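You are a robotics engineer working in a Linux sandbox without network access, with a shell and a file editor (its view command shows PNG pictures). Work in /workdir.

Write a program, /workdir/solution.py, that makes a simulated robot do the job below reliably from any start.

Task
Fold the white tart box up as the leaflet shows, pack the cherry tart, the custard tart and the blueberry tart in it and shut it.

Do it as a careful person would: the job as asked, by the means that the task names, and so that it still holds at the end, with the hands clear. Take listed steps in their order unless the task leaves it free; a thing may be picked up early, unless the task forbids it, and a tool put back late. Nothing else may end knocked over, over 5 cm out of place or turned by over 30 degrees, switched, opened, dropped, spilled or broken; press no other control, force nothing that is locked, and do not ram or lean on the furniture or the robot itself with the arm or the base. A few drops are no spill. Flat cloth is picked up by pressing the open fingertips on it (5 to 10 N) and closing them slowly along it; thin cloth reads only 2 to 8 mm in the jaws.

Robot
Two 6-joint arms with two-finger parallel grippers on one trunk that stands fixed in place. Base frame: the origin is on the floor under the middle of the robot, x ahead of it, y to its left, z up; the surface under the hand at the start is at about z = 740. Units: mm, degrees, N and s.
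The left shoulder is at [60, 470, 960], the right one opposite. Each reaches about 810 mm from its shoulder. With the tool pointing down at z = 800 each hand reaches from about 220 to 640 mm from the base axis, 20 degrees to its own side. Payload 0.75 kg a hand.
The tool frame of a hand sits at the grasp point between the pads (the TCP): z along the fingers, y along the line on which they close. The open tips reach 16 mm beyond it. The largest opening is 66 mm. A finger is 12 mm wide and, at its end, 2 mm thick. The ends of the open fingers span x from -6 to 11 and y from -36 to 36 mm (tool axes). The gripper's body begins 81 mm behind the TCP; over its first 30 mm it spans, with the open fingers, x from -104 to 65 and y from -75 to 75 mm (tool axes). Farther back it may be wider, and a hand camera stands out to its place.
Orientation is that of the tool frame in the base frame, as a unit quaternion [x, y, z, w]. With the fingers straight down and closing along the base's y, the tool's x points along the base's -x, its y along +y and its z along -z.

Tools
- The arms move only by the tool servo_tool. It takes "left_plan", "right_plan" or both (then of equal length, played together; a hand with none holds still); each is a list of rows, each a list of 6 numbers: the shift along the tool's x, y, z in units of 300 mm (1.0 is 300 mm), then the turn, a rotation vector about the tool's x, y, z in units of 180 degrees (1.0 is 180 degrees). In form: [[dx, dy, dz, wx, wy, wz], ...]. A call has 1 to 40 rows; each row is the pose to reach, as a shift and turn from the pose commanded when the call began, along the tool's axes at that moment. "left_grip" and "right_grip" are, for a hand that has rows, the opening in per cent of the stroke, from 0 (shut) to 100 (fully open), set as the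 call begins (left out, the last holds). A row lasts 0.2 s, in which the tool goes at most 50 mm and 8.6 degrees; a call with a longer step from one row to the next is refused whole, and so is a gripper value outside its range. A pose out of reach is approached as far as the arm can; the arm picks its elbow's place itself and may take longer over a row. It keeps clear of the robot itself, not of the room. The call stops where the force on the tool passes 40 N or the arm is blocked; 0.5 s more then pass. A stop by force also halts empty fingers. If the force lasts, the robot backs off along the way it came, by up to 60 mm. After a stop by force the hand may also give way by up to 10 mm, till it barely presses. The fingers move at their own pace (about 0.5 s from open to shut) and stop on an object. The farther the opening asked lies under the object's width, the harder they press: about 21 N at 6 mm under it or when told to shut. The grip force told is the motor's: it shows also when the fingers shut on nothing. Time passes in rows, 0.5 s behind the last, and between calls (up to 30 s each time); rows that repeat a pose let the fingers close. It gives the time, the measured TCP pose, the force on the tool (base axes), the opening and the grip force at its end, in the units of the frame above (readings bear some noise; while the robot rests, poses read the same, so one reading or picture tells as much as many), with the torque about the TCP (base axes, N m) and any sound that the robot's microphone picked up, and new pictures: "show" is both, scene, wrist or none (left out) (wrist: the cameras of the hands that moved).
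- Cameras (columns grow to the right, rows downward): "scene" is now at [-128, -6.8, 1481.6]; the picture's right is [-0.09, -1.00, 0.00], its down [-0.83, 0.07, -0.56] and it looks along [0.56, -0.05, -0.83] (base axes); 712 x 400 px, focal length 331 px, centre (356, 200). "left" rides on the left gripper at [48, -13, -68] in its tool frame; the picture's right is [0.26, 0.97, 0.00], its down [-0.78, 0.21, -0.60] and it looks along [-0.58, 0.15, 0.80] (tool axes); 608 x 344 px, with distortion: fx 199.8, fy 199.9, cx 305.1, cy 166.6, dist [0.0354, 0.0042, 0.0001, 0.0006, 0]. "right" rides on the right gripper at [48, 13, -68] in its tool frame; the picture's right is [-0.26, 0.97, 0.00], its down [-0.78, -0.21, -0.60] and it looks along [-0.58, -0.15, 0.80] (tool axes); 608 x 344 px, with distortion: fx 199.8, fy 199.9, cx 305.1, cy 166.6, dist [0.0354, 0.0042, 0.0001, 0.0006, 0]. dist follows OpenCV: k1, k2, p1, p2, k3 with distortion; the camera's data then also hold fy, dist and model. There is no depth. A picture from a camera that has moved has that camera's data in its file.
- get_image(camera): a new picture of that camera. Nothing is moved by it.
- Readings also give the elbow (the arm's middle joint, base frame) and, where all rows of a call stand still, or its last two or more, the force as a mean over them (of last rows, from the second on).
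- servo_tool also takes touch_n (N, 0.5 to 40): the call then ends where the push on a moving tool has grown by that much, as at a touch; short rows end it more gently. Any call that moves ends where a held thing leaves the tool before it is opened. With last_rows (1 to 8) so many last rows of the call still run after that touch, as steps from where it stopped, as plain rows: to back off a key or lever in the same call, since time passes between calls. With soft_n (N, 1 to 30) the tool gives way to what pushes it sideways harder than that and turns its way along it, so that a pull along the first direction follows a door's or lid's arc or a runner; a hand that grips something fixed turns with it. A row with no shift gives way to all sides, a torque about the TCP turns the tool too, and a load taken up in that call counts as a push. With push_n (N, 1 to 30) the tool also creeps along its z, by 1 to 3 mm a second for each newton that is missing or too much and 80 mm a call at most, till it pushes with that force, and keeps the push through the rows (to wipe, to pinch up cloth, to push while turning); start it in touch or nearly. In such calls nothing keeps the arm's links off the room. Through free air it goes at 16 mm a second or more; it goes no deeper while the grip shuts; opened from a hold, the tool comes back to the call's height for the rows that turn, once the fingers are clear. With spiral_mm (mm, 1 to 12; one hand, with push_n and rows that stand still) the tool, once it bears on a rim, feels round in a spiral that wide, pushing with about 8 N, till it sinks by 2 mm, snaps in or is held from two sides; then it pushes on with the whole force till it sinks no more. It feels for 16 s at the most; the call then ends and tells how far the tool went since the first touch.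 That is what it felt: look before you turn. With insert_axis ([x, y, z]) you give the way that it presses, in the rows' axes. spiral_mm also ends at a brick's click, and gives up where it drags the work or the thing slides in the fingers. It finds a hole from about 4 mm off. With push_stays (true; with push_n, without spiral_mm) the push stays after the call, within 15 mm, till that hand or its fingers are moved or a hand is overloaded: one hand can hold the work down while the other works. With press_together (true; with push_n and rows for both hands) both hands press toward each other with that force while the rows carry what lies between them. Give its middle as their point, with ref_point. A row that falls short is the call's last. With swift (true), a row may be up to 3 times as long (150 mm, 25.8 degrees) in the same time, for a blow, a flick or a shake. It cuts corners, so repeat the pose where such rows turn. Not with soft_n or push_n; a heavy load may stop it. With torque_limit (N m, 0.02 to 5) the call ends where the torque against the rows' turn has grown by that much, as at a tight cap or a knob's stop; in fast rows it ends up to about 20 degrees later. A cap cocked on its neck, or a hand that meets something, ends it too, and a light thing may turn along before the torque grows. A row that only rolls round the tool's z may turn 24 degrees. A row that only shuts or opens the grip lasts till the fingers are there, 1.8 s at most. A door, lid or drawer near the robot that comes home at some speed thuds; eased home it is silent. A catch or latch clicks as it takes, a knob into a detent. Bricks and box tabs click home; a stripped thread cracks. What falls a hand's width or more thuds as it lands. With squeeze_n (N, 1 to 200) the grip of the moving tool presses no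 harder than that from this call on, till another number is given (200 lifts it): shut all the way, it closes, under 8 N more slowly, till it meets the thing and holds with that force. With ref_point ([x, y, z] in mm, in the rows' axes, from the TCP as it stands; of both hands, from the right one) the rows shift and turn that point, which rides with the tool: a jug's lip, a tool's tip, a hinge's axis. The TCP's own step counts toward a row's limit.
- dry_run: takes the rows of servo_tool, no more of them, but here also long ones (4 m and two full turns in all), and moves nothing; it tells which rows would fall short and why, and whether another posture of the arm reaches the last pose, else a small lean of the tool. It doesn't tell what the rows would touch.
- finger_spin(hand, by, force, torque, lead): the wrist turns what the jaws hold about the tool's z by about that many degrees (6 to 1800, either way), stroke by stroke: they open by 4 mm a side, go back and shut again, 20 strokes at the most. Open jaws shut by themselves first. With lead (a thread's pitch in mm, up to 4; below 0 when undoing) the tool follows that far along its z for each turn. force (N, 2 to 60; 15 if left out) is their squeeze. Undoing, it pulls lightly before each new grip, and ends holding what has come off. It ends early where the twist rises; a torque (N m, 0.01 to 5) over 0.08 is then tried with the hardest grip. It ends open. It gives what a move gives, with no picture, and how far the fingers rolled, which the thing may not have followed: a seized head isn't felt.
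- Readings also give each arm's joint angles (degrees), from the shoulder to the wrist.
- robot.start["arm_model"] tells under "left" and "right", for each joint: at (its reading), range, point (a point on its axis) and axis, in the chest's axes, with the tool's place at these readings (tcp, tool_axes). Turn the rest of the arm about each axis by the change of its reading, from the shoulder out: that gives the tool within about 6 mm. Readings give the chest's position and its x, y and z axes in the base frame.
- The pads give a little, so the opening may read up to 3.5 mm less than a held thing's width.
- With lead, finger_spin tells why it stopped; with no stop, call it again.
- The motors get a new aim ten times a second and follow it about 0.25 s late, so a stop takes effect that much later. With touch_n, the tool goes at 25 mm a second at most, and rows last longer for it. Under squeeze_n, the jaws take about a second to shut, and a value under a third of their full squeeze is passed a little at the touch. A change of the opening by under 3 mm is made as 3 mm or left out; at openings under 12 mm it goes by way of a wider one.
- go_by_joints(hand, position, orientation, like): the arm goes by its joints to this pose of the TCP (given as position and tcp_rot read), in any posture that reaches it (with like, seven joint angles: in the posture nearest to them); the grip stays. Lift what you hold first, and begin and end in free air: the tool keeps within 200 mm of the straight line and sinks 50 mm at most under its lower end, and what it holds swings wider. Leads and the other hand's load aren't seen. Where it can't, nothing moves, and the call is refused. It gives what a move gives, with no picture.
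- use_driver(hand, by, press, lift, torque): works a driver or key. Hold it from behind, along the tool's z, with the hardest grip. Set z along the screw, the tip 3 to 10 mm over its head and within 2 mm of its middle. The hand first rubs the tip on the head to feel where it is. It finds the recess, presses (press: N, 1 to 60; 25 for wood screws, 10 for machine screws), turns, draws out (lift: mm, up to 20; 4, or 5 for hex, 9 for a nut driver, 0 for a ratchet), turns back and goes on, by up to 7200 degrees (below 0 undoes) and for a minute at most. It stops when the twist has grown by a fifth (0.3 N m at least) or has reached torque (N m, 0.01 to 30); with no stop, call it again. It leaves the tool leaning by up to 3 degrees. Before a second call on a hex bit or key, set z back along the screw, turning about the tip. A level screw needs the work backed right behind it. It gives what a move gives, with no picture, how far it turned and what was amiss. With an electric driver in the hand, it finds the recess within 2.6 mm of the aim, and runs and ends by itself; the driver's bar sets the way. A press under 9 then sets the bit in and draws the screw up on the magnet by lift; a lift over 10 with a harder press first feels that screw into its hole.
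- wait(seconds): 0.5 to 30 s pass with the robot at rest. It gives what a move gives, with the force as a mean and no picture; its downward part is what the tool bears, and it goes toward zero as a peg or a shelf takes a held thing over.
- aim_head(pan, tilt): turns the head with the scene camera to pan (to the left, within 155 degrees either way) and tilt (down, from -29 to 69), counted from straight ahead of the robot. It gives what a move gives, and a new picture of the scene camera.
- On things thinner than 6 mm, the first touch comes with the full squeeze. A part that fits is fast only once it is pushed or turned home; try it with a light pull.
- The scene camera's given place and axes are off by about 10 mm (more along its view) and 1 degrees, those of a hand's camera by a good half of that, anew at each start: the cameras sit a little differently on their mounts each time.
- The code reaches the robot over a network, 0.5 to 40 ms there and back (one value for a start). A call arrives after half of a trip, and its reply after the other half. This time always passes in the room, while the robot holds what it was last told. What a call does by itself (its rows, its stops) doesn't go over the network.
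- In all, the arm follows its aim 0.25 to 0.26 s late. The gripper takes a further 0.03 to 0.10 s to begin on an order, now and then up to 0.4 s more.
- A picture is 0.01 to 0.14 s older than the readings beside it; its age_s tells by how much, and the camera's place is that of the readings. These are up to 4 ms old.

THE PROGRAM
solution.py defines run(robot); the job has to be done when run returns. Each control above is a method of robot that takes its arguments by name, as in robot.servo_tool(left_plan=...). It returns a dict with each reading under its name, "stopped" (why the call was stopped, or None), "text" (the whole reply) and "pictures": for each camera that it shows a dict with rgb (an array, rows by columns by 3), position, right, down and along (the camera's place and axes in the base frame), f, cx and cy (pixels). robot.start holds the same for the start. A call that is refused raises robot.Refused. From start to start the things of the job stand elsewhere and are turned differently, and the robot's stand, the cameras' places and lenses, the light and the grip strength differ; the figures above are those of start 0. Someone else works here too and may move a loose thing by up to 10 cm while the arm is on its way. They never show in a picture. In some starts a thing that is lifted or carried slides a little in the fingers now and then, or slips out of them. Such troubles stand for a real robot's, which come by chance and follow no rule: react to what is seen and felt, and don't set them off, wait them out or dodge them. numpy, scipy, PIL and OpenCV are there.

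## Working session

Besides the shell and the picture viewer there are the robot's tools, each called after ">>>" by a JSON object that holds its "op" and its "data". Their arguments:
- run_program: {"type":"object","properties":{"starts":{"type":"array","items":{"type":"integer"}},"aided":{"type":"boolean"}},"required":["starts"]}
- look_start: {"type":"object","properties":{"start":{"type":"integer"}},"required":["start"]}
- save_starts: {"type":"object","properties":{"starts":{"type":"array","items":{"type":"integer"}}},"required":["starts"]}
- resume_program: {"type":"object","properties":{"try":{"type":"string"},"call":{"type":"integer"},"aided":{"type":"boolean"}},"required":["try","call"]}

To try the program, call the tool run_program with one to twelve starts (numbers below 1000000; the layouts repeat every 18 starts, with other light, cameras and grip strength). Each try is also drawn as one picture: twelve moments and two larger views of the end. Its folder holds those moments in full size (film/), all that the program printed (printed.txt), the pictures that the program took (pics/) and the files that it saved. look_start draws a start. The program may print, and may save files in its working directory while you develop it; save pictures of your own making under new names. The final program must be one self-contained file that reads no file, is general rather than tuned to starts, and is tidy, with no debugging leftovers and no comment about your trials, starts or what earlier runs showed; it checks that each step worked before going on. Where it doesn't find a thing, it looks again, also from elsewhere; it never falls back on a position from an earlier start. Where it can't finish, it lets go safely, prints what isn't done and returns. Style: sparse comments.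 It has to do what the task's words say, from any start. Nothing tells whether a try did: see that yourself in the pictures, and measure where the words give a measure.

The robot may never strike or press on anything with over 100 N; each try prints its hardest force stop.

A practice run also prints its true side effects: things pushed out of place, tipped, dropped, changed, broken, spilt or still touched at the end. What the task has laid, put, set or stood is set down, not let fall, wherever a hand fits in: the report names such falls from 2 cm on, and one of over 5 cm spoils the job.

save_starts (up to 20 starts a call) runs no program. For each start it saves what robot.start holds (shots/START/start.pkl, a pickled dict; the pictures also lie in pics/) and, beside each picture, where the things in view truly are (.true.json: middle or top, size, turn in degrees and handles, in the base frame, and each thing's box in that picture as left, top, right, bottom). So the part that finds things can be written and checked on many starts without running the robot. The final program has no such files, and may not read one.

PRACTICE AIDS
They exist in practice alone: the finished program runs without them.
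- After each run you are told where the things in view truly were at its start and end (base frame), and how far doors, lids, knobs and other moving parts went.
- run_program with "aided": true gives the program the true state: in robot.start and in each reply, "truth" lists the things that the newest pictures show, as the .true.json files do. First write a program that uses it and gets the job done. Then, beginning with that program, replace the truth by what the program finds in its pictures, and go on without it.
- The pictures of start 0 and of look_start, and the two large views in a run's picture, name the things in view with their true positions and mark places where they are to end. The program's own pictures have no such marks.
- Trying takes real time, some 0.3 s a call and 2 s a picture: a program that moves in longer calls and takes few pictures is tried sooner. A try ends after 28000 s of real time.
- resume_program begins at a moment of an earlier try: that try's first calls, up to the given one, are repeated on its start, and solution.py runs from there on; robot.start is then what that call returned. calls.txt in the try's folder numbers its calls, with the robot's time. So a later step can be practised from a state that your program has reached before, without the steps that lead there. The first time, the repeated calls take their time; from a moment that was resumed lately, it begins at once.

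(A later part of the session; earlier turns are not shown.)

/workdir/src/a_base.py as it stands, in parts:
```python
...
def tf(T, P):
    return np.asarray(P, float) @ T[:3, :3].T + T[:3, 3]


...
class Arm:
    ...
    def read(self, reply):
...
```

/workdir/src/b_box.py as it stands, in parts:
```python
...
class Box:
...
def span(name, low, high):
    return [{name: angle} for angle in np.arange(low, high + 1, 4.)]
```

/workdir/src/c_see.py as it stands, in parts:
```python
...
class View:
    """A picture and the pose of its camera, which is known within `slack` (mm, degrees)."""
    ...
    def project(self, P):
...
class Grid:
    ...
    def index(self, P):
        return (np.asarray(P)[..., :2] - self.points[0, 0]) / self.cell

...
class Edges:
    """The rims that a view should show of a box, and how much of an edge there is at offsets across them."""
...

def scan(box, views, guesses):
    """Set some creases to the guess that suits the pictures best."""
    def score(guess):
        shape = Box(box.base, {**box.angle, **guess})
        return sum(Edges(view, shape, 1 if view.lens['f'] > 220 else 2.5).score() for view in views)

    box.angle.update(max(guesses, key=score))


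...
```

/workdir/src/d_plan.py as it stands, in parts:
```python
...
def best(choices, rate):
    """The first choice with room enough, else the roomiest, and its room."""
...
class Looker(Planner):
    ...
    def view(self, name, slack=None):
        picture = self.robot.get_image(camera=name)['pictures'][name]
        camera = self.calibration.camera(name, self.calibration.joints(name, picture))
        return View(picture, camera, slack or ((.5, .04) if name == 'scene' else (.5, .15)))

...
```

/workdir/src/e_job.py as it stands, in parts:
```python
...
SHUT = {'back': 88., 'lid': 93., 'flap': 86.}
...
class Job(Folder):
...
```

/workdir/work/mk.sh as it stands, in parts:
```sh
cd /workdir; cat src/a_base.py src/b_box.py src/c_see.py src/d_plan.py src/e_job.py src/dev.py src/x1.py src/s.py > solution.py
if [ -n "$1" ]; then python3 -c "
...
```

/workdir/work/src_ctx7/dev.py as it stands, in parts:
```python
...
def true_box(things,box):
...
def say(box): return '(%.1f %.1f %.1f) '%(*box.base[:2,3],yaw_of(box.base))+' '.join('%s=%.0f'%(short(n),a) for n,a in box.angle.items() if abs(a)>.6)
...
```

```bash
cd /workdir; sed -n 381,720p src/e_job.py; cat src/dev.py src/x1.py src/s.py
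```

```text
                self.roll_to(hand, stance, roll, arm.width - (roll > 5) * 2, 4)
        self.wait(3)
        self.drop_edge(hand, stance)

    def fold_over(self, hand, name, angle, seconds):
        """Fold a raised panel: one fingertip pins the card behind the crease, the other closes on the panel and
        stands it up, and the hand rolls over with it."""
        arm, reach = self.arm[hand], length_of(name)
        last, edge = min(angle - 93, 48), reach * cos(self.box.angle[name])
        inset = min(max(12 * (angle < 130), (reach * sin(angle - 90 - last) + CARD) / cos(last)), OPEN - 6 - edge)
        stance = need(self.stance(hand, name, inset, [(0, OPEN), (last / 2, 30), (last, 12)]))
        self.stand(hand, stance, -1, OPEN, 16)
        stance.settle_on(arm.pose, arm.width)
        roll, stuck = -1.5, False
        for _ in range(14):
            if arm.width < inset * cos(roll) + 17:
                break
            if stuck and roll >= last:
                return self.drop_edge(hand, stance)
            roll, aim = min(roll + 17 * stuck, last), arm.width - 7
            self.roll_to(hand, stance, roll, aim + 3 * stuck, 2, grip=aim, squeeze_n=12)
            stuck = arm.width > aim + 3.5 and arm.grip_force > 7
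        self.roll_to(hand, stance, last, arm.width)
        if arm.width > 24:
            self.roll_to(hand, stance, last, arm.width / 2 + 4, grip=arm.width / 2 + 4)
        if angle < 130:
            self.roll_to(hand, stance, last, inset * cos(last), grip=inset * cos(last), hold=3)
        else:
            self.roll_to(hand, stance, last, 3 + inset / 5, grip=0, squeeze_n=200 if 'side' in name else 14, hold=3)
        if seconds:
            self.wait(seconds)
        self.roll_to(hand, stance, last, arm.width, press=9)
        for roll, width in ((last, arm.width + 9), (last / 2, inset + 14), (0, inset + 22)):
            self.roll_to(hand, stance, roll, width, press=9, grip=width)
        self.go(hand, stance.pose(0, width, 10), press=0, rows=2)
        self.go(hand, stance.pose(0, width + 16, 24), stance.pose(0, width + 16, 80), grip=width + 16)
        self.box.angle.update({ear: -36. for ear in CREASES if PANELS[ear][0] == name})

    def crease(self, name, angle, seconds, enough):
        """Fold a flat panel so far that it stays up."""
        def action(attempt):
            self.bring(lambda: [self.lifting_stance('left', name)[0][1]])
            if self.box.angle[name] < 20:
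                self.lift_edge('left', name, 11 + min(attempt, 3) if self.box.angle[name] < 4 else 7.5)
            else:
                self.fold_over('left', name, angle, seconds)

        guesses = [span(name, 0, 108)] + [span(ear, -52, 0) for ear in CREASES if PANELS[ear][0] == name]
        self.see_to('fold the ' + name, lambda: self.box.angle[name] > enough, action, guesses, 9)

    def raise_inner(self):
        """Make the inner wall stand off the table, so that a finger gets under it."""
        def action(attempt):
            self.bring(lambda: [self.lifting_stance('right', 'top')[0][1]])
            self.lift_edge('right', 'top', 11 + min(attempt, 3) if raised() < 4 else 7.5)

        raised = lambda: sum(self.box.angle[name] for name in FRONT)
        self.clear_hands()
        self.see_to('raise the inner wall', lambda: raised() > 14, action, [span('inner', 0, 40)], 7)
        self.clear_hands()

    def holding(self, hand, x, slant, z=CARD):
        return place(ry(SIGN[hand] * slant) @ DOWN @ rz(180 * (hand == 'left')), [x, 0, z + 2])

    def hold_rooms(self, hand, x, slant, z=CARD):
        T = self.box.base @ self.holding(hand, x, slant, z)
        yield 2 * (self.room.support(tf(T, TIP)) - 18)
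        yield self.ease(hand, [shift(0, 0, 60) @ T, T], 0, CREASES)

    def hold(self, hand, x, slant, z=CARD, width=0):
        """Pin the box to the table with the fingertips, the hand leaning away along it."""
        if not self.arm[hand].press:
            self.retreat(OTHER[hand])
            T = self.approach(hand, self.holding(hand, x, slant, z), grip=width)
            self.go(hand, shift(0, 0, 5) @ T)
            self.settle(hand, 1.5)
            self.go(hand, T, press=15, rows=4)

    def ear_held(self, name, grasp, angle):
        box, side = self.box, PANELS[name][0]
        upright = box.crease(side) @ pose(rx(90)) @ inv(PANELS[side][1]) @ PANELS[name][1]
        return blend(box.crease(name), upright, min(1, abs(angle - box.angle[name]) / 30)) @ pose(rx(angle)) @ grasp

    def ear_grasp(self, hand, name):
        up = np.sign(self.box.crease(name)[2, 0])
        grasps = [place(rz(-up * slant) @ ry(-90 * up) @ rz(spin), [up * 11, 40 - slant / 8, 0])
                  for slant in (10, 20, 0, 30, -10, -20) for spin in (90, -90)]

        def room(grasp):
            poses = [self.ear_held(name, grasp, a) for a in np.linspace(self.box.angle[name], 150, 7)]
            return self.ease(hand, [shift(0, 0, 55) @ poses[0]] + poses, 20, (name, PANELS[name][0]))

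        return best(grasps, room)

    def twist_ear(self, hand, name):
        """Take an ear by its faces and twist it round its upright crease."""
        grasp = need(self.ear_grasp(hand, name))
        held = lambda *angles: [self.ear_held(name, grasp, a) for a in angles]
        self.approach(hand, inv(self.box.base) @ held(self.box.angle[name])[0], 90, grip=36)
        now = self.box.angle[name]
        self.go(hand, *held(now), step=15)
        self.settle(hand, 1.5)
        self.go(hand, *held(now), grip=0, squeeze_n=18, hold=4, free=False)
        self.go(hand, *held(*np.linspace(now, 150, 20)[1:]), free=False)
        self.wait(4)
        self.go(hand, *held(*np.linspace(150, 88, 8)[1:]), free=False)
        self.go(hand, *held(88), grip=24, hold=2, free=False)
        self.rise(hand, 90)

    def fold_ears(self, end):
        hand, holder, bench = ('right', (-50, 30), FRONT_BENCH) if end == 'front' else ('left', (86, 30, 55), BENCH)
        ears = ['far %s ear' % end, 'near %s ear' % end]

        def rooms():
            yield from self.hold_rooms(OTHER[hand], *holder)
            yield from (self.ear_grasp(hand, ear)[1] + 6 for ear in ears if self.box.angle[ear] < 78)

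        def action(ear):
            self.bring(rooms, bench)
            self.hold(OTHER[hand], *holder, width=50 * (end == 'back'))
            self.twist_ear(hand, ear)

        for ear in ears:
            self.see_to('fold the ' + ear, lambda: self.box.angle[ear] > 78, lambda _: action(ear), [span(ear, -52, 108)])
        self.clear_hands()

    def at_front(self, turn, finger, x, z, slant, width=0):
        """The right hand with its jaws along the box; finger 1 is the one ahead, -1 the one behind."""
        return self.box.base @ place(ry(slant) @ DOWN @ rz(turn), [x, 0, z], fingertip(-finger * np.sign(turn), width))

    def curling_turn(self):
        return best((90, -90), lambda turn: self.ease('right', [
            self.at_front(turn, 1, 215, 4, 45), self.at_front(turn, -1, 91, 41, 0, 40),
            self.at_front(turn, -1, 91, 2, 0, 30)], 30, CREASES))

    def curl_front(self):
        """Curl the front wall up and the inner wall over and down, and press its tabs home."""
        hand, turn, clicks = 'right', need(self.curling_turn()), self.clicks
        lead, trail = partial(self.at_front, turn, 1), partial(self.at_front, turn, -1)
        if self.box.angle['front'] < 15:
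            self.go(hand, self.approach(hand, inv(self.box.base) @ lead(216, 3.5, 45), grip=0), step=15)
            self.settle(hand)
            self.go(hand, lead(191, 3.5, 45), step=6, free=False)
            self.go(hand, lead(187, 17, 45), lead(182, 30, 45), lead(171, 47, 45), step=6, free=False)
        else:
            self.go(hand, self.approach(hand, inv(self.box.base) @ lead(185, 47, 45), 130, grip=0), step=15)
        self.go(hand, lead(150, 65, 45), lead(120, 75, 45), lead(108, 75, 45), step=6, free=False)
        self.go(hand, lead(108, 75, 45, 28), grip=28, rows=2, free=False)
        for x, z in ((86, 72), (76, 70), (70, 64), (67, 56), (78, 56), (78, 50)):
            self.go(hand, lead(x, z, 45, 28), step=5, free=False)
        self.go(hand, trail(95, 33, 22, 38), grip=38, turn=4, free=False)
        for x, z, width in ((94, 25, 42), (93, 15, 35), (92, 8, 30), (92, 2, 30), (92, 3, 23), (92, 3, 16), (92, 4, 10)):
            self.go(hand, trail(x, z, 0, width), grip=width, turn=4, rows=3, free=False)
        self.go(hand, trail(91, 5, 0, 9), grip=0, rows=3, hold=3, free=False)
        for force in (8, 14, 20, 26):
            if self.clicks == clicks:
                self.go(hand, trail(91, 2, 0, 9), press=force, rows=3, hold=2)
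        self.go(hand, trail(91, 5, 0, 9), press=0, rows=3, free=False)
        self.go(hand, trail(95, 6, 0, 20), grip=20, rows=3, free=False)
        self.go(hand, trail(95, 90, 0, 20), free=False)
        self.box.angle.update(LOCKED)

    def lock_front(self):
        def rooms():
            yield self.room.support(tf(self.box.base, [92, 0, 0])) - 33
            yield from self.hold_rooms('left', -50, 30)
            yield self.curling_turn()[1]

        def action(_):
            if self.box.angle['front'] < 15 and self.box.angle['inner'] < 12:
                self.raise_inner()
            self.bring(rooms)
            self.hold('left', -50, 30)
            self.curl_front()

        def press(attempt):
            self.hold('right', 86, 20, 55, 66 - 36 * attempt)
            self.go('right', self.arm['right'].goal, press=22 + 4 * attempt, rows=4, hold=3)
            self.clear_hands()

        clicks = self.clicks
        self.see_to('lock the front wall', lambda: self.box.angle['inner'] > 85, action, [FRONT_STATES])
        self.box.angle.update(LOCKED)
        self.clear_hands()
        self.see_to('press the tabs home', lambda: self.clicks > clicks + 1, press, tries=2)


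# ---------------------------------------------------------------- the lid

SHUT = {'back': 88., 'lid': 93., 'flap': 86.}
TUCKED_OR_NOT = [{'lid': lid, 'flap': flap} for lid in (77, 81, 85, 89) for flap in (92, 64, 52, 40, 25, 10)]
LID_STATES = [[{**SHUT, 'lid': lid, 'flap': flap} for lid in (93, 89, 85, 81) for flap in (86, 50, 25, 0)]
              + [{'back': back, 'lid': lid, 'flap': 56} for back in range(34, 63, 4) for lid in range(0, 65, 6)],
              span('near wing', 0, 40) + [{'near wing': 91}], span('far wing', 0, 40) + [{'far wing': 91}]]


class Job(Folder):
    def wing_held(self, side, lean, slip, angle):
        """The left hand on a wing while the lid is swung up about the back wall's crease."""
        hinge = self.box.crease('back')
        turn = lambda a: hinge @ pose(rx(a)) @ inv(hinge) @ self.box.base
        wing = Box(np.eye(4), {**self.box.angle, 'back': 0}).frames()['far wing' if side > 0 else 'near wing']
        p = tf(turn(angle), tf(wing, [-204, 104 * side, CARD / 2]))
        return place(turn(angle - slip * angle / 55)[:3, :3] @ ry(-lean) @ DOWN @ rz(180), p)

    def wing_grasp(self):
        return best([(side, lean, slip) for lean, slip in ((35, 0), (35, 12), (25, 20)) for side in (1, -1)],
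                    lambda way: self.ease('left', [self.wing_held(*way, a) for a in (0, 18, 36, 55)], 30, CREASES))

    def lift_lid(self):
        hand, way = 'left', need(self.wing_grasp())
        held = lambda *angles: [self.wing_held(*way, a) for a in angles]
        now = self.box.angle['back']
        self.go(hand, self.approach(hand, inv(self.box.base) @ held(now)[0], grip=30), step=15)
        self.settle(hand, 1.5)
        self.go(hand, *held(now), grip=0, squeeze_n=14, hold=3)
        self.go(hand, *held(*np.linspace(now, 55, 13)[1:]), free=False)
        self.wait(3)
        self.go(hand, *held(*np.linspace(55, 27, 6)[1:]), free=False)
        self.go(hand, *held(27), grip=26, hold=2, free=False)
        self.go(hand, self.arm[hand].goal @ shift(0, 0, -50))
        self.rise(hand, 150)

    def behind(self, x, z, tilt, width=OPEN):
        """The left hand from behind the box, its jaws one above the other and the upper fingertip at x, z."""
        return self.box.base @ place(ry(-tilt) @ DOWN @ rz(-90), [x, 0, z], fingertip(-1, width))

    def under_lid(self, radius, angle, tilt, width=OPEN):
        """The same with the fingertip under the lid, which is in line with the back wall."""
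        x, z = -89 - radius * cos(angle) - 3 * sin(angle), 1.5 + radius * sin(angle) - 3 * cos(angle)
        return self.behind(x, z, tilt, width)

    def raise_back(self):
        hand, under, now = 'left', self.under_lid, self.box.angle['back']
        self.go(hand, self.approach(hand, inv(self.box.base) @ under(255, now - 5, 60, 0), 150 + 2 * now, grip=0))
        self.settle(hand, 2)
        self.go(hand, under(203, now - 5, 60, 0), under(203, max(now, 30), 60, 0), under(203, 45, 65, 0), step=12)
        self.go(hand, under(195, 60, 70), grip=OPEN, step=12)
        self.go(hand, under(100, 66, 70), step=12)
        self.go(hand, under(92, 80, 70), under(92, 95, 70), step=6)
        self.wait(4)
        self.go(hand, *[under(100, a, 72) for a in (80, 65, 55)], under(135, 42, 75), step=10)
        self.go(hand, under(150, 36, 75), self.behind(-300, 110, 75), step=12)
        self.box.angle['back'] = 42.

    def lid_rooms(self):
        yield from self.hold_rooms('right', 80, 45, 60)
        yield self.ease('left', [self.under_lid(255, 13, 60, 0), self.under_lid(195, 60, 70), self.behind(-300, 110, 75),
                                 self.under_lid(92, 95, 70)], OPEN, CREASES)
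        yield self.wing_grasp()[1] if self.box.angle['back'] < 14 else self.tucking_turn()[1]

    def open_lid(self):
        def action(_):
            self.bring(self.lid_rooms)
            self.hold('right', 30, 15)
            self.lift_lid() if self.box.angle['back'] < 14 else self.raise_back()

        self.clear_hands()
        self.see_to('raise the back wall', lambda: self.box.angle['back'] > 35, action, [span('back', 0, 56)], 6)
        self.clear_hands()

    def at_flap(self, turn, elevation, fold):
        """The right hand astride the flap's crease, one fingertip on the lid and one on the flap, and its opening."""
        lid = lambda u, v: (-89 + u * cos(elevation) - v * sin(elevation), 54.5 + u * sin(elevation) + v * cos(elevation))
        x, z = lid(168.4 + 32 * cos(fold) + 1.5 * sin(fold), 1.5 * cos(fold) - 32 * sin(fold))
        back, up = np.subtract(lid(143, 1.5), (x, z)) * [-1, 1]
        width = np.hypot(back, up)
        return self.at_front(turn, -1, x, z, max(25, deg(np.arctan2(up, back))), width), width

    def tucking_turn(self):
        return best((90, -90), lambda turn: self.ease('right', [self.at_flap(turn, *state)[0] for state in
                                                                ((42, 60), (20, 112), (12, 108))], 50, CREASES))

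    def tip_lid(self):
        """The left hand tips the lid over and stays behind the box, while the right one pins it."""
        under = partial(self.under_lid, width=54)
        self.hold('right', 83, 45, 57, 40)
        self.go('left', self.approach('left', inv(self.box.base) @ self.behind(-300, 110, 75), 200, grip=54))
        self.go('left', under(150, 36, 75), under(135, 42, 75), under(100, 55, 72), under(92, 70, 70),
                under(92, 90, 70), step=8)
        self.go('left', *[self.behind(-92 + 54 * cos(t), 44 + 54 * sin(t), t, 54) for t in (70, 60, 50, 40)], step=3)
        self.box.angle.update({'back': 90., 'lid': 56., 'near back ear': 90., 'far back ear': 90.})
        T = self.arm['right'].goal
        self.go('right', shift(0, 0, 4) @ T, press=0, rows=2)
        self.go('right', T @ shift(0, 0, -30), shift(0, 0, -25) @ T @ shift(0, 0, -90))
        self.rise('right', 190)
        self.look(span('lid', 40, 76), span('flap', 20, 80))

    def tuck_flap(self, turn):
        """The right hand bends the flap in and brings the lid down until the flap is behind the inner wall."""
        hand, fold = 'right', min(self.box.angle['flap'], 62)
        self.swing(hand, self.at_flap(turn, 42, fold)[0], grip=62)
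        self.settle(hand, 1.5)
        for state in ((30, 62), (25, 80), (22, 97), (21, 118), (17, 118), (12, 112)):
            T, width = self.at_flap(turn, *state)
            self.go(hand, T, grip=width, step=5, turn=4, rows=3, free=False)
        # Were the jaws opened first, the lid would rise and let the flap out.
        self.go(hand, self.at_front(turn, 1, 51, 82, 35, width), self.at_front(turn, 1, 51, 75, 20, width), free=False)
        self.go(hand, self.at_front(turn, 1, 51, 73, 20, 56), grip=56, rows=4, free=False)
        self.box.angle.update(back=88., lid=85., flap=92.)

    def close_lid(self, attempt):
        self.bring(self.lid_rooms)
        turn = need(self.tucking_turn())
        self.tip_lid()
        self.tuck_flap(turn)
        self.look(TUCKED_OR_NOT)
        self.peek('tucked')
        if self.box.angle['flap'] > 75 or attempt > 1:
            self.go('right', self.at_front(turn, 1, 51, 60, 20, 56), step=4, free=False)
            self.go('right', self.at_front(turn, 1, 51, 55, 20, 56), press=8, at=fingertip(-np.sign(turn), 56), rows=4)
            self.wait(10)
            self.box.angle.update(SHUT)
            self.go('left', self.arm['left'].goal @ shift(0, 0, -60), step=10)
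            self.go('right', self.at_front(turn, 1, 51, 62, 20, 56), press=0, rows=3)
        self.rise('right', 110 if self.box.angle['flap'] > 75 else 200)
        self.clear_hands()
        self.wait(5)

    def is_shut(self):
        angle = self.box.angle
        return angle['back'] + angle['lid'] > 175 and min(angle['flap'], angle['near wing'], angle['far wing']) > 70

    def do(self):
        self.get_bearings()
        self.crease('far side', 154, 5, 84)
        self.bring(lambda: (self.lifting_stance(*work)[0][1] for work in (('right', 'top'), ('left', 'near side'))))
        self.survey(6)
        self.crease('near side', 154, 5, 84)
        self.raise_inner()
        self.fold_ears('front')
        self.lock_front()
        self.fold_ears('back')
        for wing in ('far wing', 'near wing'):
            self.crease(wing, 154, 5, 88)
        self.crease('flap', 120, 0, 50)
        self.open_lid()
        self.pack_tarts()
        self.see_to('shut the lid', self.is_shut, self.close_lid, LID_STATES, 4)


# ======== development hooks
import pickle, time
np.set_printoptions(precision=1, suppress=True, linewidth=220)
CAL8={'left':[0.92,1.39,-0.8,-3.39,0.55,-0.51, 0,-0.07,-0.03,0.22,0.05,0.32, -2.41,0.33,0.6,-0.31,0.16,0.21],
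      'right':[-1.31,1.1,-1.33,2.53,1.46,-1.46, 0,-0.06,0.19,-0.44,0.33,0.22, -3.43,4.5,3.38,0.02,-0.72,-0.36]}
TRUE={'front':'front wall','top':'wall top','inner':'inner wall','back':'back wall','lid':'lid','flap':'lid flap'}
for n_,t_ in (('near','left'),('far','right')):
    TRUE.update({n_+' side':t_+' side',n_+' wing':t_+' lid wing',n_+' front ear':t_+' front ear',n_+' back ear':t_+' back ear'})
def short(n): return ''.join(w[0] for w in n.split()) if ' ' in n else n[:3]
def true_box(things,box):
    th={t['name']:t for t in things}; src=[];dst=[]
    for n,t in TRUE.items():
        t=th.get('white tart box '+t)
        if t: box.angle[n]=t['now']
    if box.angle['top']>60 and box.angle['front']==0: box.angle['front']=90.
    b0=box.base; box.base=np.eye(4); F=box.frames(); box.base=b0
    for n in ('front','back','near side','far side','top','inner','lid','flap'):
        t=th.get('white tart box '+TRUE[n])
        if t and PANELS[n][0]=='base':
            src.append(tf(F[n],PANELS[n][1][:3,3])[:2]); dst.append(t['pivot'][:2])
    if 'white tart box' in th: src.append([0,0]); dst.append(th['white tart box']['centre'][:2])
    if len(src)>1:
        s=np.array(src,float)@[1,1j]; d=np.array(dst,float)@[1,1j]; a=np.angle(((d-d.mean())*np.conj(s-s.mean())).sum()); c=d.mean()-s.mean()*np.exp(1j*a)
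        box.base=flat_pose(c.real,c.imag,deg(a))
    return th
def say(box): return '(%.1f %.1f %.1f) '%(*box.base[:2,3],yaw_of(box.base))+' '.join('%s=%.0f'%(short(n),a) for n,a in box.angle.items() if abs(a)>.6)
class Spy:
    """wraps the robot: logs all replies"""
    def __init__(s,robot): s.r=robot; s.start=robot.start; s.log=[dict(robot.start)]; s.Refused=robot.Refused; s.job=None
    def __getattr__(s,name):
        def call(**kw):
            r=getattr(s.r,name)(**kw); e=dict(r); e['call']=name; s.log.append(e)
            if s.job: e['cal']={h:a.cal.copy() for h,a in s.job.arm.items()}; e['goal']={h:a.goal for h,a in s.job.arm.items()}
            n=[l[:170] for l in r.get('text','').split('\n') if not l.startswith(('stops so','clock','left_','right_','chest','head','left joints','right joints','scene','left cam','right cam'))]
            if n and name!='get_image' or r.get('stopped') or r.get('sound'): print('  NOTE',len(s.log)-1,*[l.split('; the comm')[0].split('(the read')[0] for l in n])
            return r
        return call
    def save(s): pickle.dump(s.log,open('log.pkl','wb'))

import base64, zlib
STATE=None
class Dev(Job):
    mend=True; depth=0
    def n(s): return len(s.robot.log)-1
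    def truth(s,things=None):
        b=Box(s.box.base,s.last if hasattr(s,'last') else ()); th=true_box(things or s.robot.get_image(camera='scene')['truth'],b); s.last=dict(b.angle); return b,th
    def sight(s,name):
        n=len(s.calibration.sights); super().sight(name); s.robot.log[-1]['tag']='sight'
        if len(s.calibration.sights)==n: print('  sight rejected',name,s.n())
    def view(s,name,slack=None):
        v=super().view(name,slack); e=s.robot.log[-1]; e['camera']=v.camera
        if s.box: e['box']=(s.box.base,dict(s.box.angle))
        if name=='scene': s.scene_i=s.n()
        return v
    def follow(s,start,views,guesses):
        r=super().follow(start,views,guesses); s.share=r[0]; s.robot.log[s.scene_i]['guesses']=guesses; return r
    def look(s,*g):
        v=super().look(*g); e=s.robot.log[s.scene_i]; e['tag']='look'; e['views']=len(v)
        if not e.get('truth'):
            if g: print('#',s.scene_i,say(s.box))
            return v
        b,th=s.truth(e['truth']); D=inv(b.base)@s.box.base; d=np.r_[s.box.base[:2,3]-b.base[:2,3],yaw_of(D)]; e['true']=(b.base,dict(b.angle))
        bad={n:s.box.angle[n] for n in CREASES if abs(s.box.angle[n]-b.angle[n])>4 and 'white tart box '+TRUE[n] in th}
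        jump=not hasattr(s,'d0') or abs(d-s.d0).max()>1.5; s.d0=d
        if g or bad or jump or s.share<.55: print('#',s.scene_i,'(%.0f %.0f %.0f)'%(*b.base[:2,3],yaw_of(b.base)),*['%s=%.0f'%(short(n),b.angle[n]) for n in CREASES if any(n in x[0] for x in g)],'err',d,'sh%.2f'%s.share,*['SAW %s=%.0f/%.0f'%(short(n),a,b.angle[n]) for n,a in bad.items()])
        if s.mend: s.box.angle.update({n:b.angle[n] for n,a in bad.items() if abs(a-b.angle[n])>8})
        return v
    def peek(s,tag):
        if not s.robot.start.get('truth'): return
        b,th=s.truth(); s.robot.log[-1]['tag']=tag; D=inv(s.box.base)@b.base; R=b.base[:3,:3].T
        print('   ',s.n(),tag,'d(%.0f %.0f %.1f)'%(*D[:2,3],yaw_of(D)),*['%s=%.0f'%(short(n),a) for n,a in b.angle.items() if abs(a-s.box.angle[n])>1.5],*['%s F%s m%s w%.0f/%.0f'%(h[0],(R@a.force).round(),(R@s.miss(h)).round(),a.width,a.grip_force) for h,a in s.arm.items() if not s.parked(h)])
    def find_tarts(s):
        super().find_tarts(); e=s.robot.log[s.scene_i]
        if e.get('truth'):
            T={t['name']:t for t in e['truth']}; d={k[:2]:(c-T[k+' tart']['centre'][:2]).round() for k,c in s.tarts.items() if k+' tart' in T}
            if max(norm(x) for x in d.values())>5: print('  tarts off',s.n(),d)
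    def carry(s,kind,hand,pick,put):
        print('  carry',s.n(),kind,hand,tf(pick,PAD)[:2].round(),'->',tf(put,PAD)[:2].round(),'slants',[round(deg(np.arccos(-T[2,2]))) for T in (pick,put)]); super().carry(kind,hand,pick,put)
    def set_down(s,hand,kind,T):
        if not 40<s.arm[hand].width<48: print('    w',s.arm[hand].width)
        super().set_down(hand,kind,T)
    def slide(s,r): print('  slide',s.n(),'to (%.0f %.0f %.0f)'%(*r[-1][:2,3],yaw_of(r[-1]))); super().slide(r)
    def drag(s,r): print('  drag',s.n(),'to (%.0f %.0f %.0f)'%(*r[-1][:2,3],yaw_of(r[-1]))); super().drag(r)
    def survey(s,n):
        if s.box.angle['near side']>3 or (n==8 and STATE): return
        super().survey(n); s.mark('survey')
    def find_blank(s):
        if not STATE: super().find_blank()
    def anchor(s,h):
        if not STATE: super().anchor(h)
    def bring(s,*a):
        if not (STATE and not s.depth): super().bring(*a)
    def see_to(s,what,done,*a,**k):
        if done(): return
        s.mark(what); s.depth+=1
        try: super().see_to(what,done,*a,**k)
        finally: s.depth-=1
    def shut(s): s.mark('shut'); s.depth+=1; super().shut()
    def mark(s,what):
        n=s.n()+(STATE[1] if STATE else 0); print('==',n,what,'t%.0f'%(time.time()-s.t0))
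        c=s.calibration
        s.marks[n]=zlib.compress(pickle.dumps(dict(arm={h:dict(a.__dict__) for h,a in s.arm.items()},cal=(c.head,c.mounts,c.places,c.sights),box=(s.box.base,dict(s.box.angle)),
            room=(s.room.outline,np.float16(s.room.edge),np.float16(s.room.obstacle)),tarts=dict(s.tarts))))
    def restore(s,blob):
        d=pickle.loads(zlib.decompress(base64.b64decode(blob))); c=s.calibration
        for h in SIGN: s.arm[h].__dict__.update(d['arm'][h])
        c.head,c.mounts,c.places,c.sights=d['cal']; s.box=Box(*d['box']); s.tarts=d['tarts']; s.last=dict(s.box.angle)
        s.room.outline=d['room'][0]; s.room.edge,s.room.obstacle=map(np.float32,d['room'][1:])
def run(robot):
    r=Spy(robot)
    if STATE: Calibration.__init__=lambda s,arms,start: setattr(s,'arms',arms)
    if 'left_position' not in r.start: Arm.read0,Arm.read=Arm.read,lambda s,x: s.read0(x) if 'left_position' in x else None
    j=Dev(r); r.job=j; j.t0=time.time(); j.marks={}
    if STATE: j.restore(STATE[0])
    try: script(j)
    except Failed as e: print('FAILED',e)
    finally: r.save(); pickle.dump(j.marks,open('marks.pkl','wb')); print('calls',j.n(),'real',round(time.time()-j.t0))
def script(s): s.depth=1; s.shut()
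```

```bash
cd /workdir; cat work/g7.py; echo ------; cat work/fake.py; echo -----; cat work/hd.py; ls runs | tail -15
```

```text
import sys,pickle,time
for f in ('a_base','b_box','c_see','d_plan','e_job','dev'): exec(compile(open('/workdir/src/%s.py'%f).read(),f,'exec'))
def test(d,i,prior,g):
    L=pickle.load(open('runs/%s/log.pkl'%d,'rb')); r=L[i]; k=[k for k in range(i+1) if 'box' in L[k]][-1]; cam=[e['camera'] for e in L if 'camera' in e and 'scene' in e['pictures']][-1]
    lk=Looker.__new__(Looker); lk.box=Box(*L[k]['box']); lk.box.angle.update(LOCKED); lk.box.angle.update(prior)
    t=Box(np.eye(4)); true_box(r['truth'],t); t0=time.time()
    v=[View(r['pictures']['scene'],cam,(.5,.04))]
    sc=sorted([(round(Edges(v[0],Box(lk.box.base,{**lk.box.angle,**x}),1).score()),list(x.values())) for x in g[0]])[::-1]
    sh,b=lk.follow(lk.box.base,v,g)
    print(d,i,'sh%.2f'%sh,*['%s=%.0f/%.0f'%(short(n),b.angle[n],t.angle[n]) for n in ('back','lid','flap','near wing','far wing')],'t%.1f'%(time.time()-t0),sc[:2],[x for x in sc if (x[1][-1]>75)!=(sc[0][1][-1]>75)][:1])
for d,i in (('060_start8',847),('060_start2',889),('060_start7',934),('061_start8',54)): test(d,i,SHUT,LID_STATES)
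for d,i in (('060_start8',833),('060_start8',835),('060_start2',875),('060_start7',920),('061_start8',37),('061_start8',39)): test(d,i,dict(back=88.,lid=85.,flap=92.),[TUCKED_OR_NOT])
------
import sys,types
exec(open('work/hd.py').read())
for f in ('d_plan','e_job'): exec(compile(open('/workdir/src/%s.py'%f).read(),'/workdir/src/%s.py'%f,'exec'))
class Q(Job):
    def __init__(s,k):
        st,b,T=shot(k); s.arm={h:Arm(h) for h in SIGN}; s.box=b; s.clicks=0; s.alone=False; s.room=Room(); s.out=[]; s.worst={}; s.what='start'
        for h,a in s.arm.items(): a.goal=PARK[h]; a.width=66; a.grip_force=0; a.q=ik(h,a.goal)
        p=st['pictures']['scene']; v=View(p,told_pose(p),(15,1.5)); fit(Box(b.base),[v],np.r_[[.001]*3,b.slack()],(12,8,4,3,2)); s.room.add(v,b)
        s.true={n:np.array(T[n+' tart']['centre'][:2]) for n in TARTS}; s.tarts={}
    def wait(s,t): pass
    def anchor(s,h): pass
    def find_blank(s): pass
    def survey(s,n): s.clear_hands()
    def view(s,n): pass
    def look(s,*a): pass
    def follow(s,b,*a): return 1,s.box
    def peek(s,*a): pass
    def spot_tarts(s,*a): return dict(s.true)
    def settle(s,*a): pass
    def insist(s,*a,**k): pass
    def check_held(s,*a): pass
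    def set_down(s,h,k,T): super().set_down(h,k,T); s.true[k]=s.tarts[k]
    def carry(s,kind,hand,pick,put):
        s.out.append('%s:%s(%.0f,%.0f)%d/%d'%(kind[:2],hand[0],*tf(put,PAD)[:2],*[round(deg(np.arccos(-T[2,2]))) for T in (pick,put)])); super().carry(kind,hand,pick,put)
    def moved(s,r,t): s.box.base=r[-1]; s.out.append('%s[%.0f %.0f %.0f g%.0f]'%(t,*r[-1][:2,3],yaw_of(r[-1]),min(s.gap_at(b) for b in r)+18))
    def slide(s,r): super().slide(r); s.moved(r,'')
    def drag(s,r): super().drag(r); s.moved(r,'drag')
    def see_to(s,what,*a,**k): s.what=what; s.out.append(''.join(w[0] for w in what.split()[2:]).upper()); super().see_to(what,*a,**k)
    def lift_edge(s,h,n,q): super().lift_edge(h,n,q); s.box.angle.update({'inner':18} if n=='top' else {n:28})
    def fold_over(s,h,n,a,t): super().fold_over(h,n,a,t); s.box.angle[n]=93 if a>130 else 60
    def twist_ear(s,h,n): super().twist_ear(h,n); s.box.angle[n]=87
    def lift_lid(s): super().lift_lid(); s.box.angle['back']=18
    def shut(s): s.what='shut'; super().shut()
    def go(s,h,*path,grip=None,press=None,squeeze_n=None,**k):
        a=s.arm[h]
        if grip is not None: a.width=max(grip,52 if s.what and squeeze_n and 7<squeeze_n<15 and grip>35 and False else 0)
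        if press is not None: a.press=press
        for T in divide(a.goal,path,30,10):
            q=ik(h,T)
            if q is None: raise RuntimeError('reach '+s.what)
            P=tf(T,block_points(hand_blocks(h,a.width)))
            for t,m in (('j',min((q-Q_MIN).min(),(Q_MAX-q).min(),q[4]-8,q[2]-20)-3),('deck',block_gap(DECK,P)-12),('leaf',s.room.gap(P)-10)):
                if m<s.worst.get((s.what,t),0): s.worst[s.what,t]=m
        a.goal=T; a.q=q
def ev(k):
    t=time.time(); s=Q(k)
    try: s.do()
    except (Failed,RuntimeError) as e: s.out.append('FAILED %s'%e)
    return '%d t%.0f '%(k,time.time()-t)+' '.join(s.out)+'\n      '+str({'%s %s'%k:round(v) for k,v in s.worst.items()})
if __name__=='__main__':
    import multiprocessing as mp
    for r in mp.Pool(2).imap(ev,[int(a) for a in sys.argv[1:]] or range(18)): print(r,flush=True)
-----
import pickle,json,glob,sys,time
for f in ('a_base','b_box','c_see','dev'): exec(compile(open('/workdir/src/%s.py'%f).read(),f,'exec'))
def draw(view,box,crop=None,sc=3,reach=2):
    im=view.lens['rgb'][:,:,::-1].copy(); e=Edges(view,box,reach); off,w=e.nearest(); u=view.project(e.points)
    if crop is None:
        a=np.clip(u.min(0)-15,0,None).astype(int); b=(u.max(0)+15).astype(int); crop=(a[0],a[1],b[0],b[1])
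    im=cv2.resize(im[crop[1]:crop[3],crop[0]:crop[2]],None,fx=sc,fy=sc,interpolation=cv2.INTER_CUBIC)
    for p,o,ww,ol in zip(u,off,w,e.outline):
        cv2.circle(im,tuple(np.int32(((p-crop[:2]+.5)*sc-.5)*16)),16,((0,160,0) if ol else (255,0,255)) if ww>0 and abs(o)<1 else (0,0,255),-1,cv2.LINE_AA,4)
    return im
def sheet(ims,n,name='work/a.png'):
    h=max(i.shape[0] for i in ims); w=max(i.shape[1] for i in ims)
    ims=[cv2.copyMakeBorder(i,0,h-i.shape[0],0,w-i.shape[1],0) for i in ims]; ims+=[ims[0]*0]*(-len(ims)%n)
    cv2.imwrite(name,np.vstack([np.hstack(ims[j:j+n]) for j in range(0,len(ims),n)]))
def shot(k):
    st=pickle.load(open(f'shots/{k}/start.pkl','rb'))
    th=[t for f in glob.glob(f'shots/{k}/pics/*.true.json') for t in json.load(open(f))['things']]
    b=Box(np.eye(4)); T=true_box(th,b); return st,b,T
052_start8
053_start8
054_start8
055_start8
056_start8
057_start8
058_start8
059_start11
059_start16
059_start3
059_start8
060_start2
060_start7
060_start8
061_start8
```

```bash
cd /workdir; export OMP_NUM_THREADS=1; cat > work/g8.py <<'E'
import sys,pickle,time
for f in ('a_base','b_box','c_see','d_plan','e_job','dev'): exec(compile(open('/workdir/src/%s.py'%f).read(),f,'exec'))
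ims=[]
for d,i in (('060_start7',934),('060_start7',920),('061_start8',37),('061_start8',39),('061_start8',54),('060_start2',875)):
    L=pickle.load(open('runs/%s/log.pkl'%d,'rb')); r=L[i]; k=[k for k in range(i+1) if 'box' in L[k]][-1]; cam=[e['camera'] for e in L if 'camera' in e and 'scene' in e['pictures']][-1]
    v=View(r['pictures']['scene'],cam,(.5,.04)); u=v.project(tf(L[k]['box'][0],[0,0,40])).astype(int)
    im=r['pictures']['scene']['rgb'][:,:,::-1][u[1]-65:u[1]+55,u[0]-75:u[0]+75]
    t=Box(np.eye(4)); true_box(r['truth'],t); print(d,i,say(t))
    ims.append(cv2.resize(im,None,fx=3.5,fy=3.5,interpolation=cv2.INTER_CUBIC))
cv2.imwrite('work/a.png',np.vstack([np.hstack(ims[:3]),np.hstack(ims[3:])]))
E
python3 work/g8.py; python3 work/g7.py
```

```text
060_start7 934 (432.7 -23.6 -83.9) fro=90 top=82 inn=97 bac=82 fla=2 nw=90
060_start7 920 (432.2 -27.2 -83.7) fro=90 top=82 inn=97 bac=88 lid=80 fla=12 ns=89 nw=90 fs=91 fw=94
061_start8 37 (432.4 -28.0 -82.5) fro=90 top=80 inn=99 bac=87 lid=85 fla=92 ns=90 nw=89 fs=91 fw=93
061_start8 39 (432.4 -28.2 -82.5) fro=90 top=80 inn=99 bac=87 lid=87 fla=91 ns=90 nw=89 fs=91 fw=93
061_start8 54 (432.3 -28.3 -82.6) fro=90 top=80 inn=99 bac=88 fla=85 ns=90
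060_start2 875 (440.2 -17.4 -82.9) fro=90 top=82 inn=97 bac=87 lid=80 fla=44 ns=89 nw=88 fs=90 fw=92
060_start8 847 sh0.73 bac=46/49 lid=52/50 fla=56/53 nw=91/89 fw=92/93 t1.5 [(101, [50, 48, 56]), (100, [46, 54, 56])] [(57, [88.0, 93, 86])]
060_start2 889 sh0.78 bac=48/50 lid=56/54 fla=54/45 nw=89/88 fw=91/92 t1.5 [(39, [38, 60, 56]), (25, [42, 60, 56])] [(-19, [88.0, 93, 86])]
060_start7 934 sh0.56 bac=80/82 lid=98/0 fla=54/2 nw=91/90 fw=6/0 t1.5 [(-19, [88.0, 85, 86]), (-20, [88.0, 89, 86])] [(-36, [62, 60, 56])]
061_start8 54 sh0.89 bac=84/88 lid=96/0 fla=86/85 nw=91/0 fw=46/0 t1.5 [(144, [88.0, 93, 86]), (134, [88.0, 93, 50])] [(134, [88.0, 93, 50])]
060_start8 833 sh0.91 bac=87/90 lid=79/77 fla=62/63 nw=91/89 fw=91/93 t0.4 [(87, [81, 52]), (80, [81, 40])] [(61, [81, 92])]
060_start8 835 sh0.93 bac=88/90 lid=87/84 fla=54/55 nw=91/89 fw=91/93 t0.4 [(90, [89, 40]), (89, [85, 52])] [(64, [85, 92])]
060_start2 875 sh0.84 bac=86/87 lid=81/80 fla=43/44 nw=89/88 fw=90/92 t0.4 [(86, [77, 52]), (81, [77, 40])] [(57, [81, 92])]
060_start7 920 sh0.67 bac=87/88 lid=81/80 fla=11/12 nw=90/90 fw=92/94 t0.4 [(62, [81, 10]), (62, [77, 25])] [(41, [81, 92])]
061_start8 37 sh0.87 bac=85/87 lid=86/85 fla=92/92 nw=91/89 fw=91/93 t0.4 [(96, [85, 92]), (96, [81, 92])] [(88, [85, 64])]
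061_start8 39 sh0.90 bac=85/87 lid=89/87 fla=69/91 nw=91/89 fw=91/93 t0.4 [(107, [89, 64]), (103, [85, 92])] [(103, [85, 92])]
```

View /workdir/work/a.png

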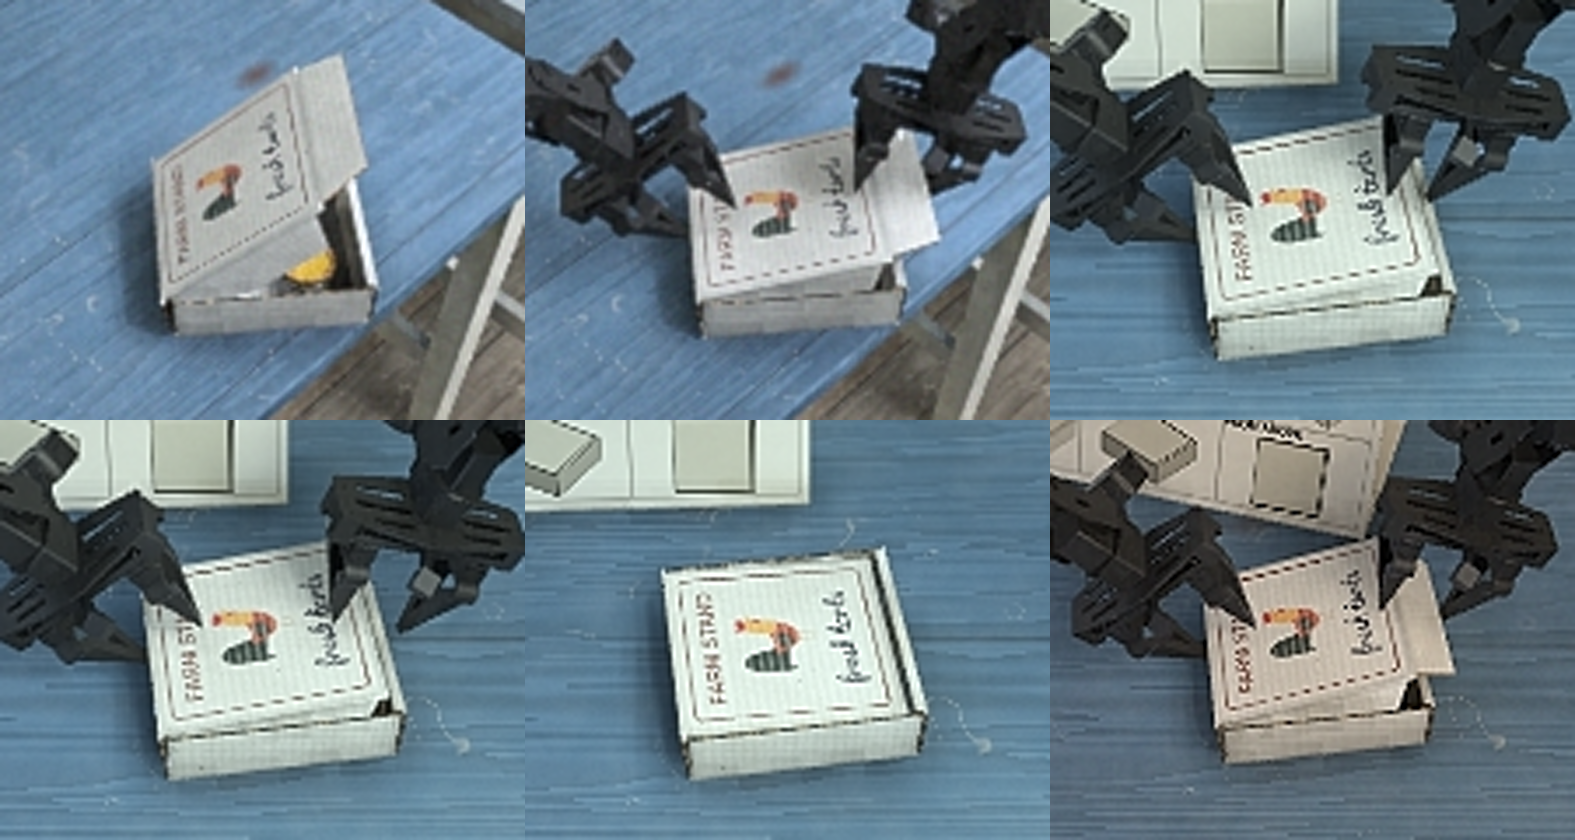

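```bash
cd /workdir; export OMP_NUM_THREADS=1; python3 - <<'E'
import re
p='src/c_see.py'; s=open(p).read()
s=s.replace('''def scan(box, views, guesses):
    """Set some creases to the guess that suits the pictures best."""
    def score(guess):
        shape = Box(box.base, {**box.angle, **guess})
        return sum(Edges(view, shape, 1 if view.lens['f'] > 220 else 2.5).score() for view in views)
''','''class Hidden(dict):
    """A guess that puts a panel out of sight, where it can't score with edges."""


def scan(box, views, guesses):
    """Set some creases to the guess that suits the pictures best."""
    def score(guess):
        shape = Box(box.base, {**box.angle, **guess})
        edges = [Edges(view, shape, 1 if view.lens['f'] > 220 else 2.5) for view in views]
        return sum(some.score() for some in edges) + 11 * isinstance(guess, Hidden)
''')
open(p,'w').write(s)
p='src/e_job.py'; s=open(p).read()
a=s.index("TUCKED_OR_NOT = "); b=s.index("class Job(Folder)")
s=s[:a]+'''TUCKED_OR_NOT = ([Hidden(lid=lid, flap=92) for lid in (81, 85, 89)]
                 + [{'lid': lid, 'flap': flap} for lid in (77, 81, 85, 89) for flap in (52, 40, 25, 10)])
LID_STATES = [[Hidden(SHUT)] + [{'back': back, 'lid': lid, 'flap': flap} for back in range(34, 89, 6)
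                                for lid in range(0, 91, 6) for flap in (56, 10)],
              [Hidden(flap=86)] + span('flap', 0, 56),
              [Hidden({'near wing': 91})] + span('near wing', 0, 24),
              [Hidden({'far wing': 91})] + span('far wing', 0, 24)]


'''+s[b:]
open(p,'w').write(s)
E
python3 work/g7.py
```

```text
060_start8 847 sh0.71 bac=45/49 lid=53/50 fla=87/53 nw=91/89 fw=91/93 t4.3 [(100, [46, 60, 10]), (100, [46, 54, 56])] [(57, [88.0, 93.0, 86.0])]
060_start2 889 sh0.78 bac=45/50 lid=59/54 fla=88/45 nw=90/88 fw=91/92 t4.1 [(46, [34, 66, 56]), (38, [40, 60, 56])] [(-19, [88.0, 93.0, 86.0])]
060_start7 934 sh0.71 bac=79/82 lid=61/0 fla=4/2 nw=90/90 fw=91/0 t4.2 [(79, [70, 72, 10]), (77, [76, 66, 10])] [(-25, [88.0, 93.0, 86.0])]
061_start8 54 sh0.90 bac=84/88 lid=95/0 fla=86/85 nw=91/0 fw=92/0 t4.2 [(144, [88.0, 93.0, 86.0]), (125, [88, 90, 56])] [(125, [88, 90, 56])]
060_start8 833 sh0.89 bac=87/90 lid=80/77 fla=60/63 nw=91/89 fw=91/93 t0.3 [(87, [81, 52]), (80, [81, 40])] [(61, [81, 92])]
060_start8 835 sh0.93 bac=88/90 lid=87/84 fla=54/55 nw=91/89 fw=91/93 t0.3 [(90, [89, 40]), (89, [85, 52])] [(64, [85, 92])]
060_start2 875 sh0.84 bac=86/87 lid=81/80 fla=43/44 nw=89/88 fw=90/92 t0.3 [(86, [77, 52]), (81, [77, 40])] [(57, [81, 92])]
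060_start7 920 sh0.67 bac=87/88 lid=81/80 fla=11/12 nw=90/90 fw=92/94 t0.3 [(62, [81, 10]), (62, [77, 25])] [(41, [81, 92])]
061_start8 37 sh0.87 bac=85/87 lid=86/85 fla=92/92 nw=91/89 fw=91/93 t0.3 [(96, [85, 92]), (96, [81, 92])] [(74, [81, 10])]
061_start8 39 sh0.88 bac=85/87 lid=88/87 fla=92/91 nw=91/89 fw=91/93 t0.3 [(103, [85, 92]), (98, [81, 92])] [(74, [85, 10])]
```

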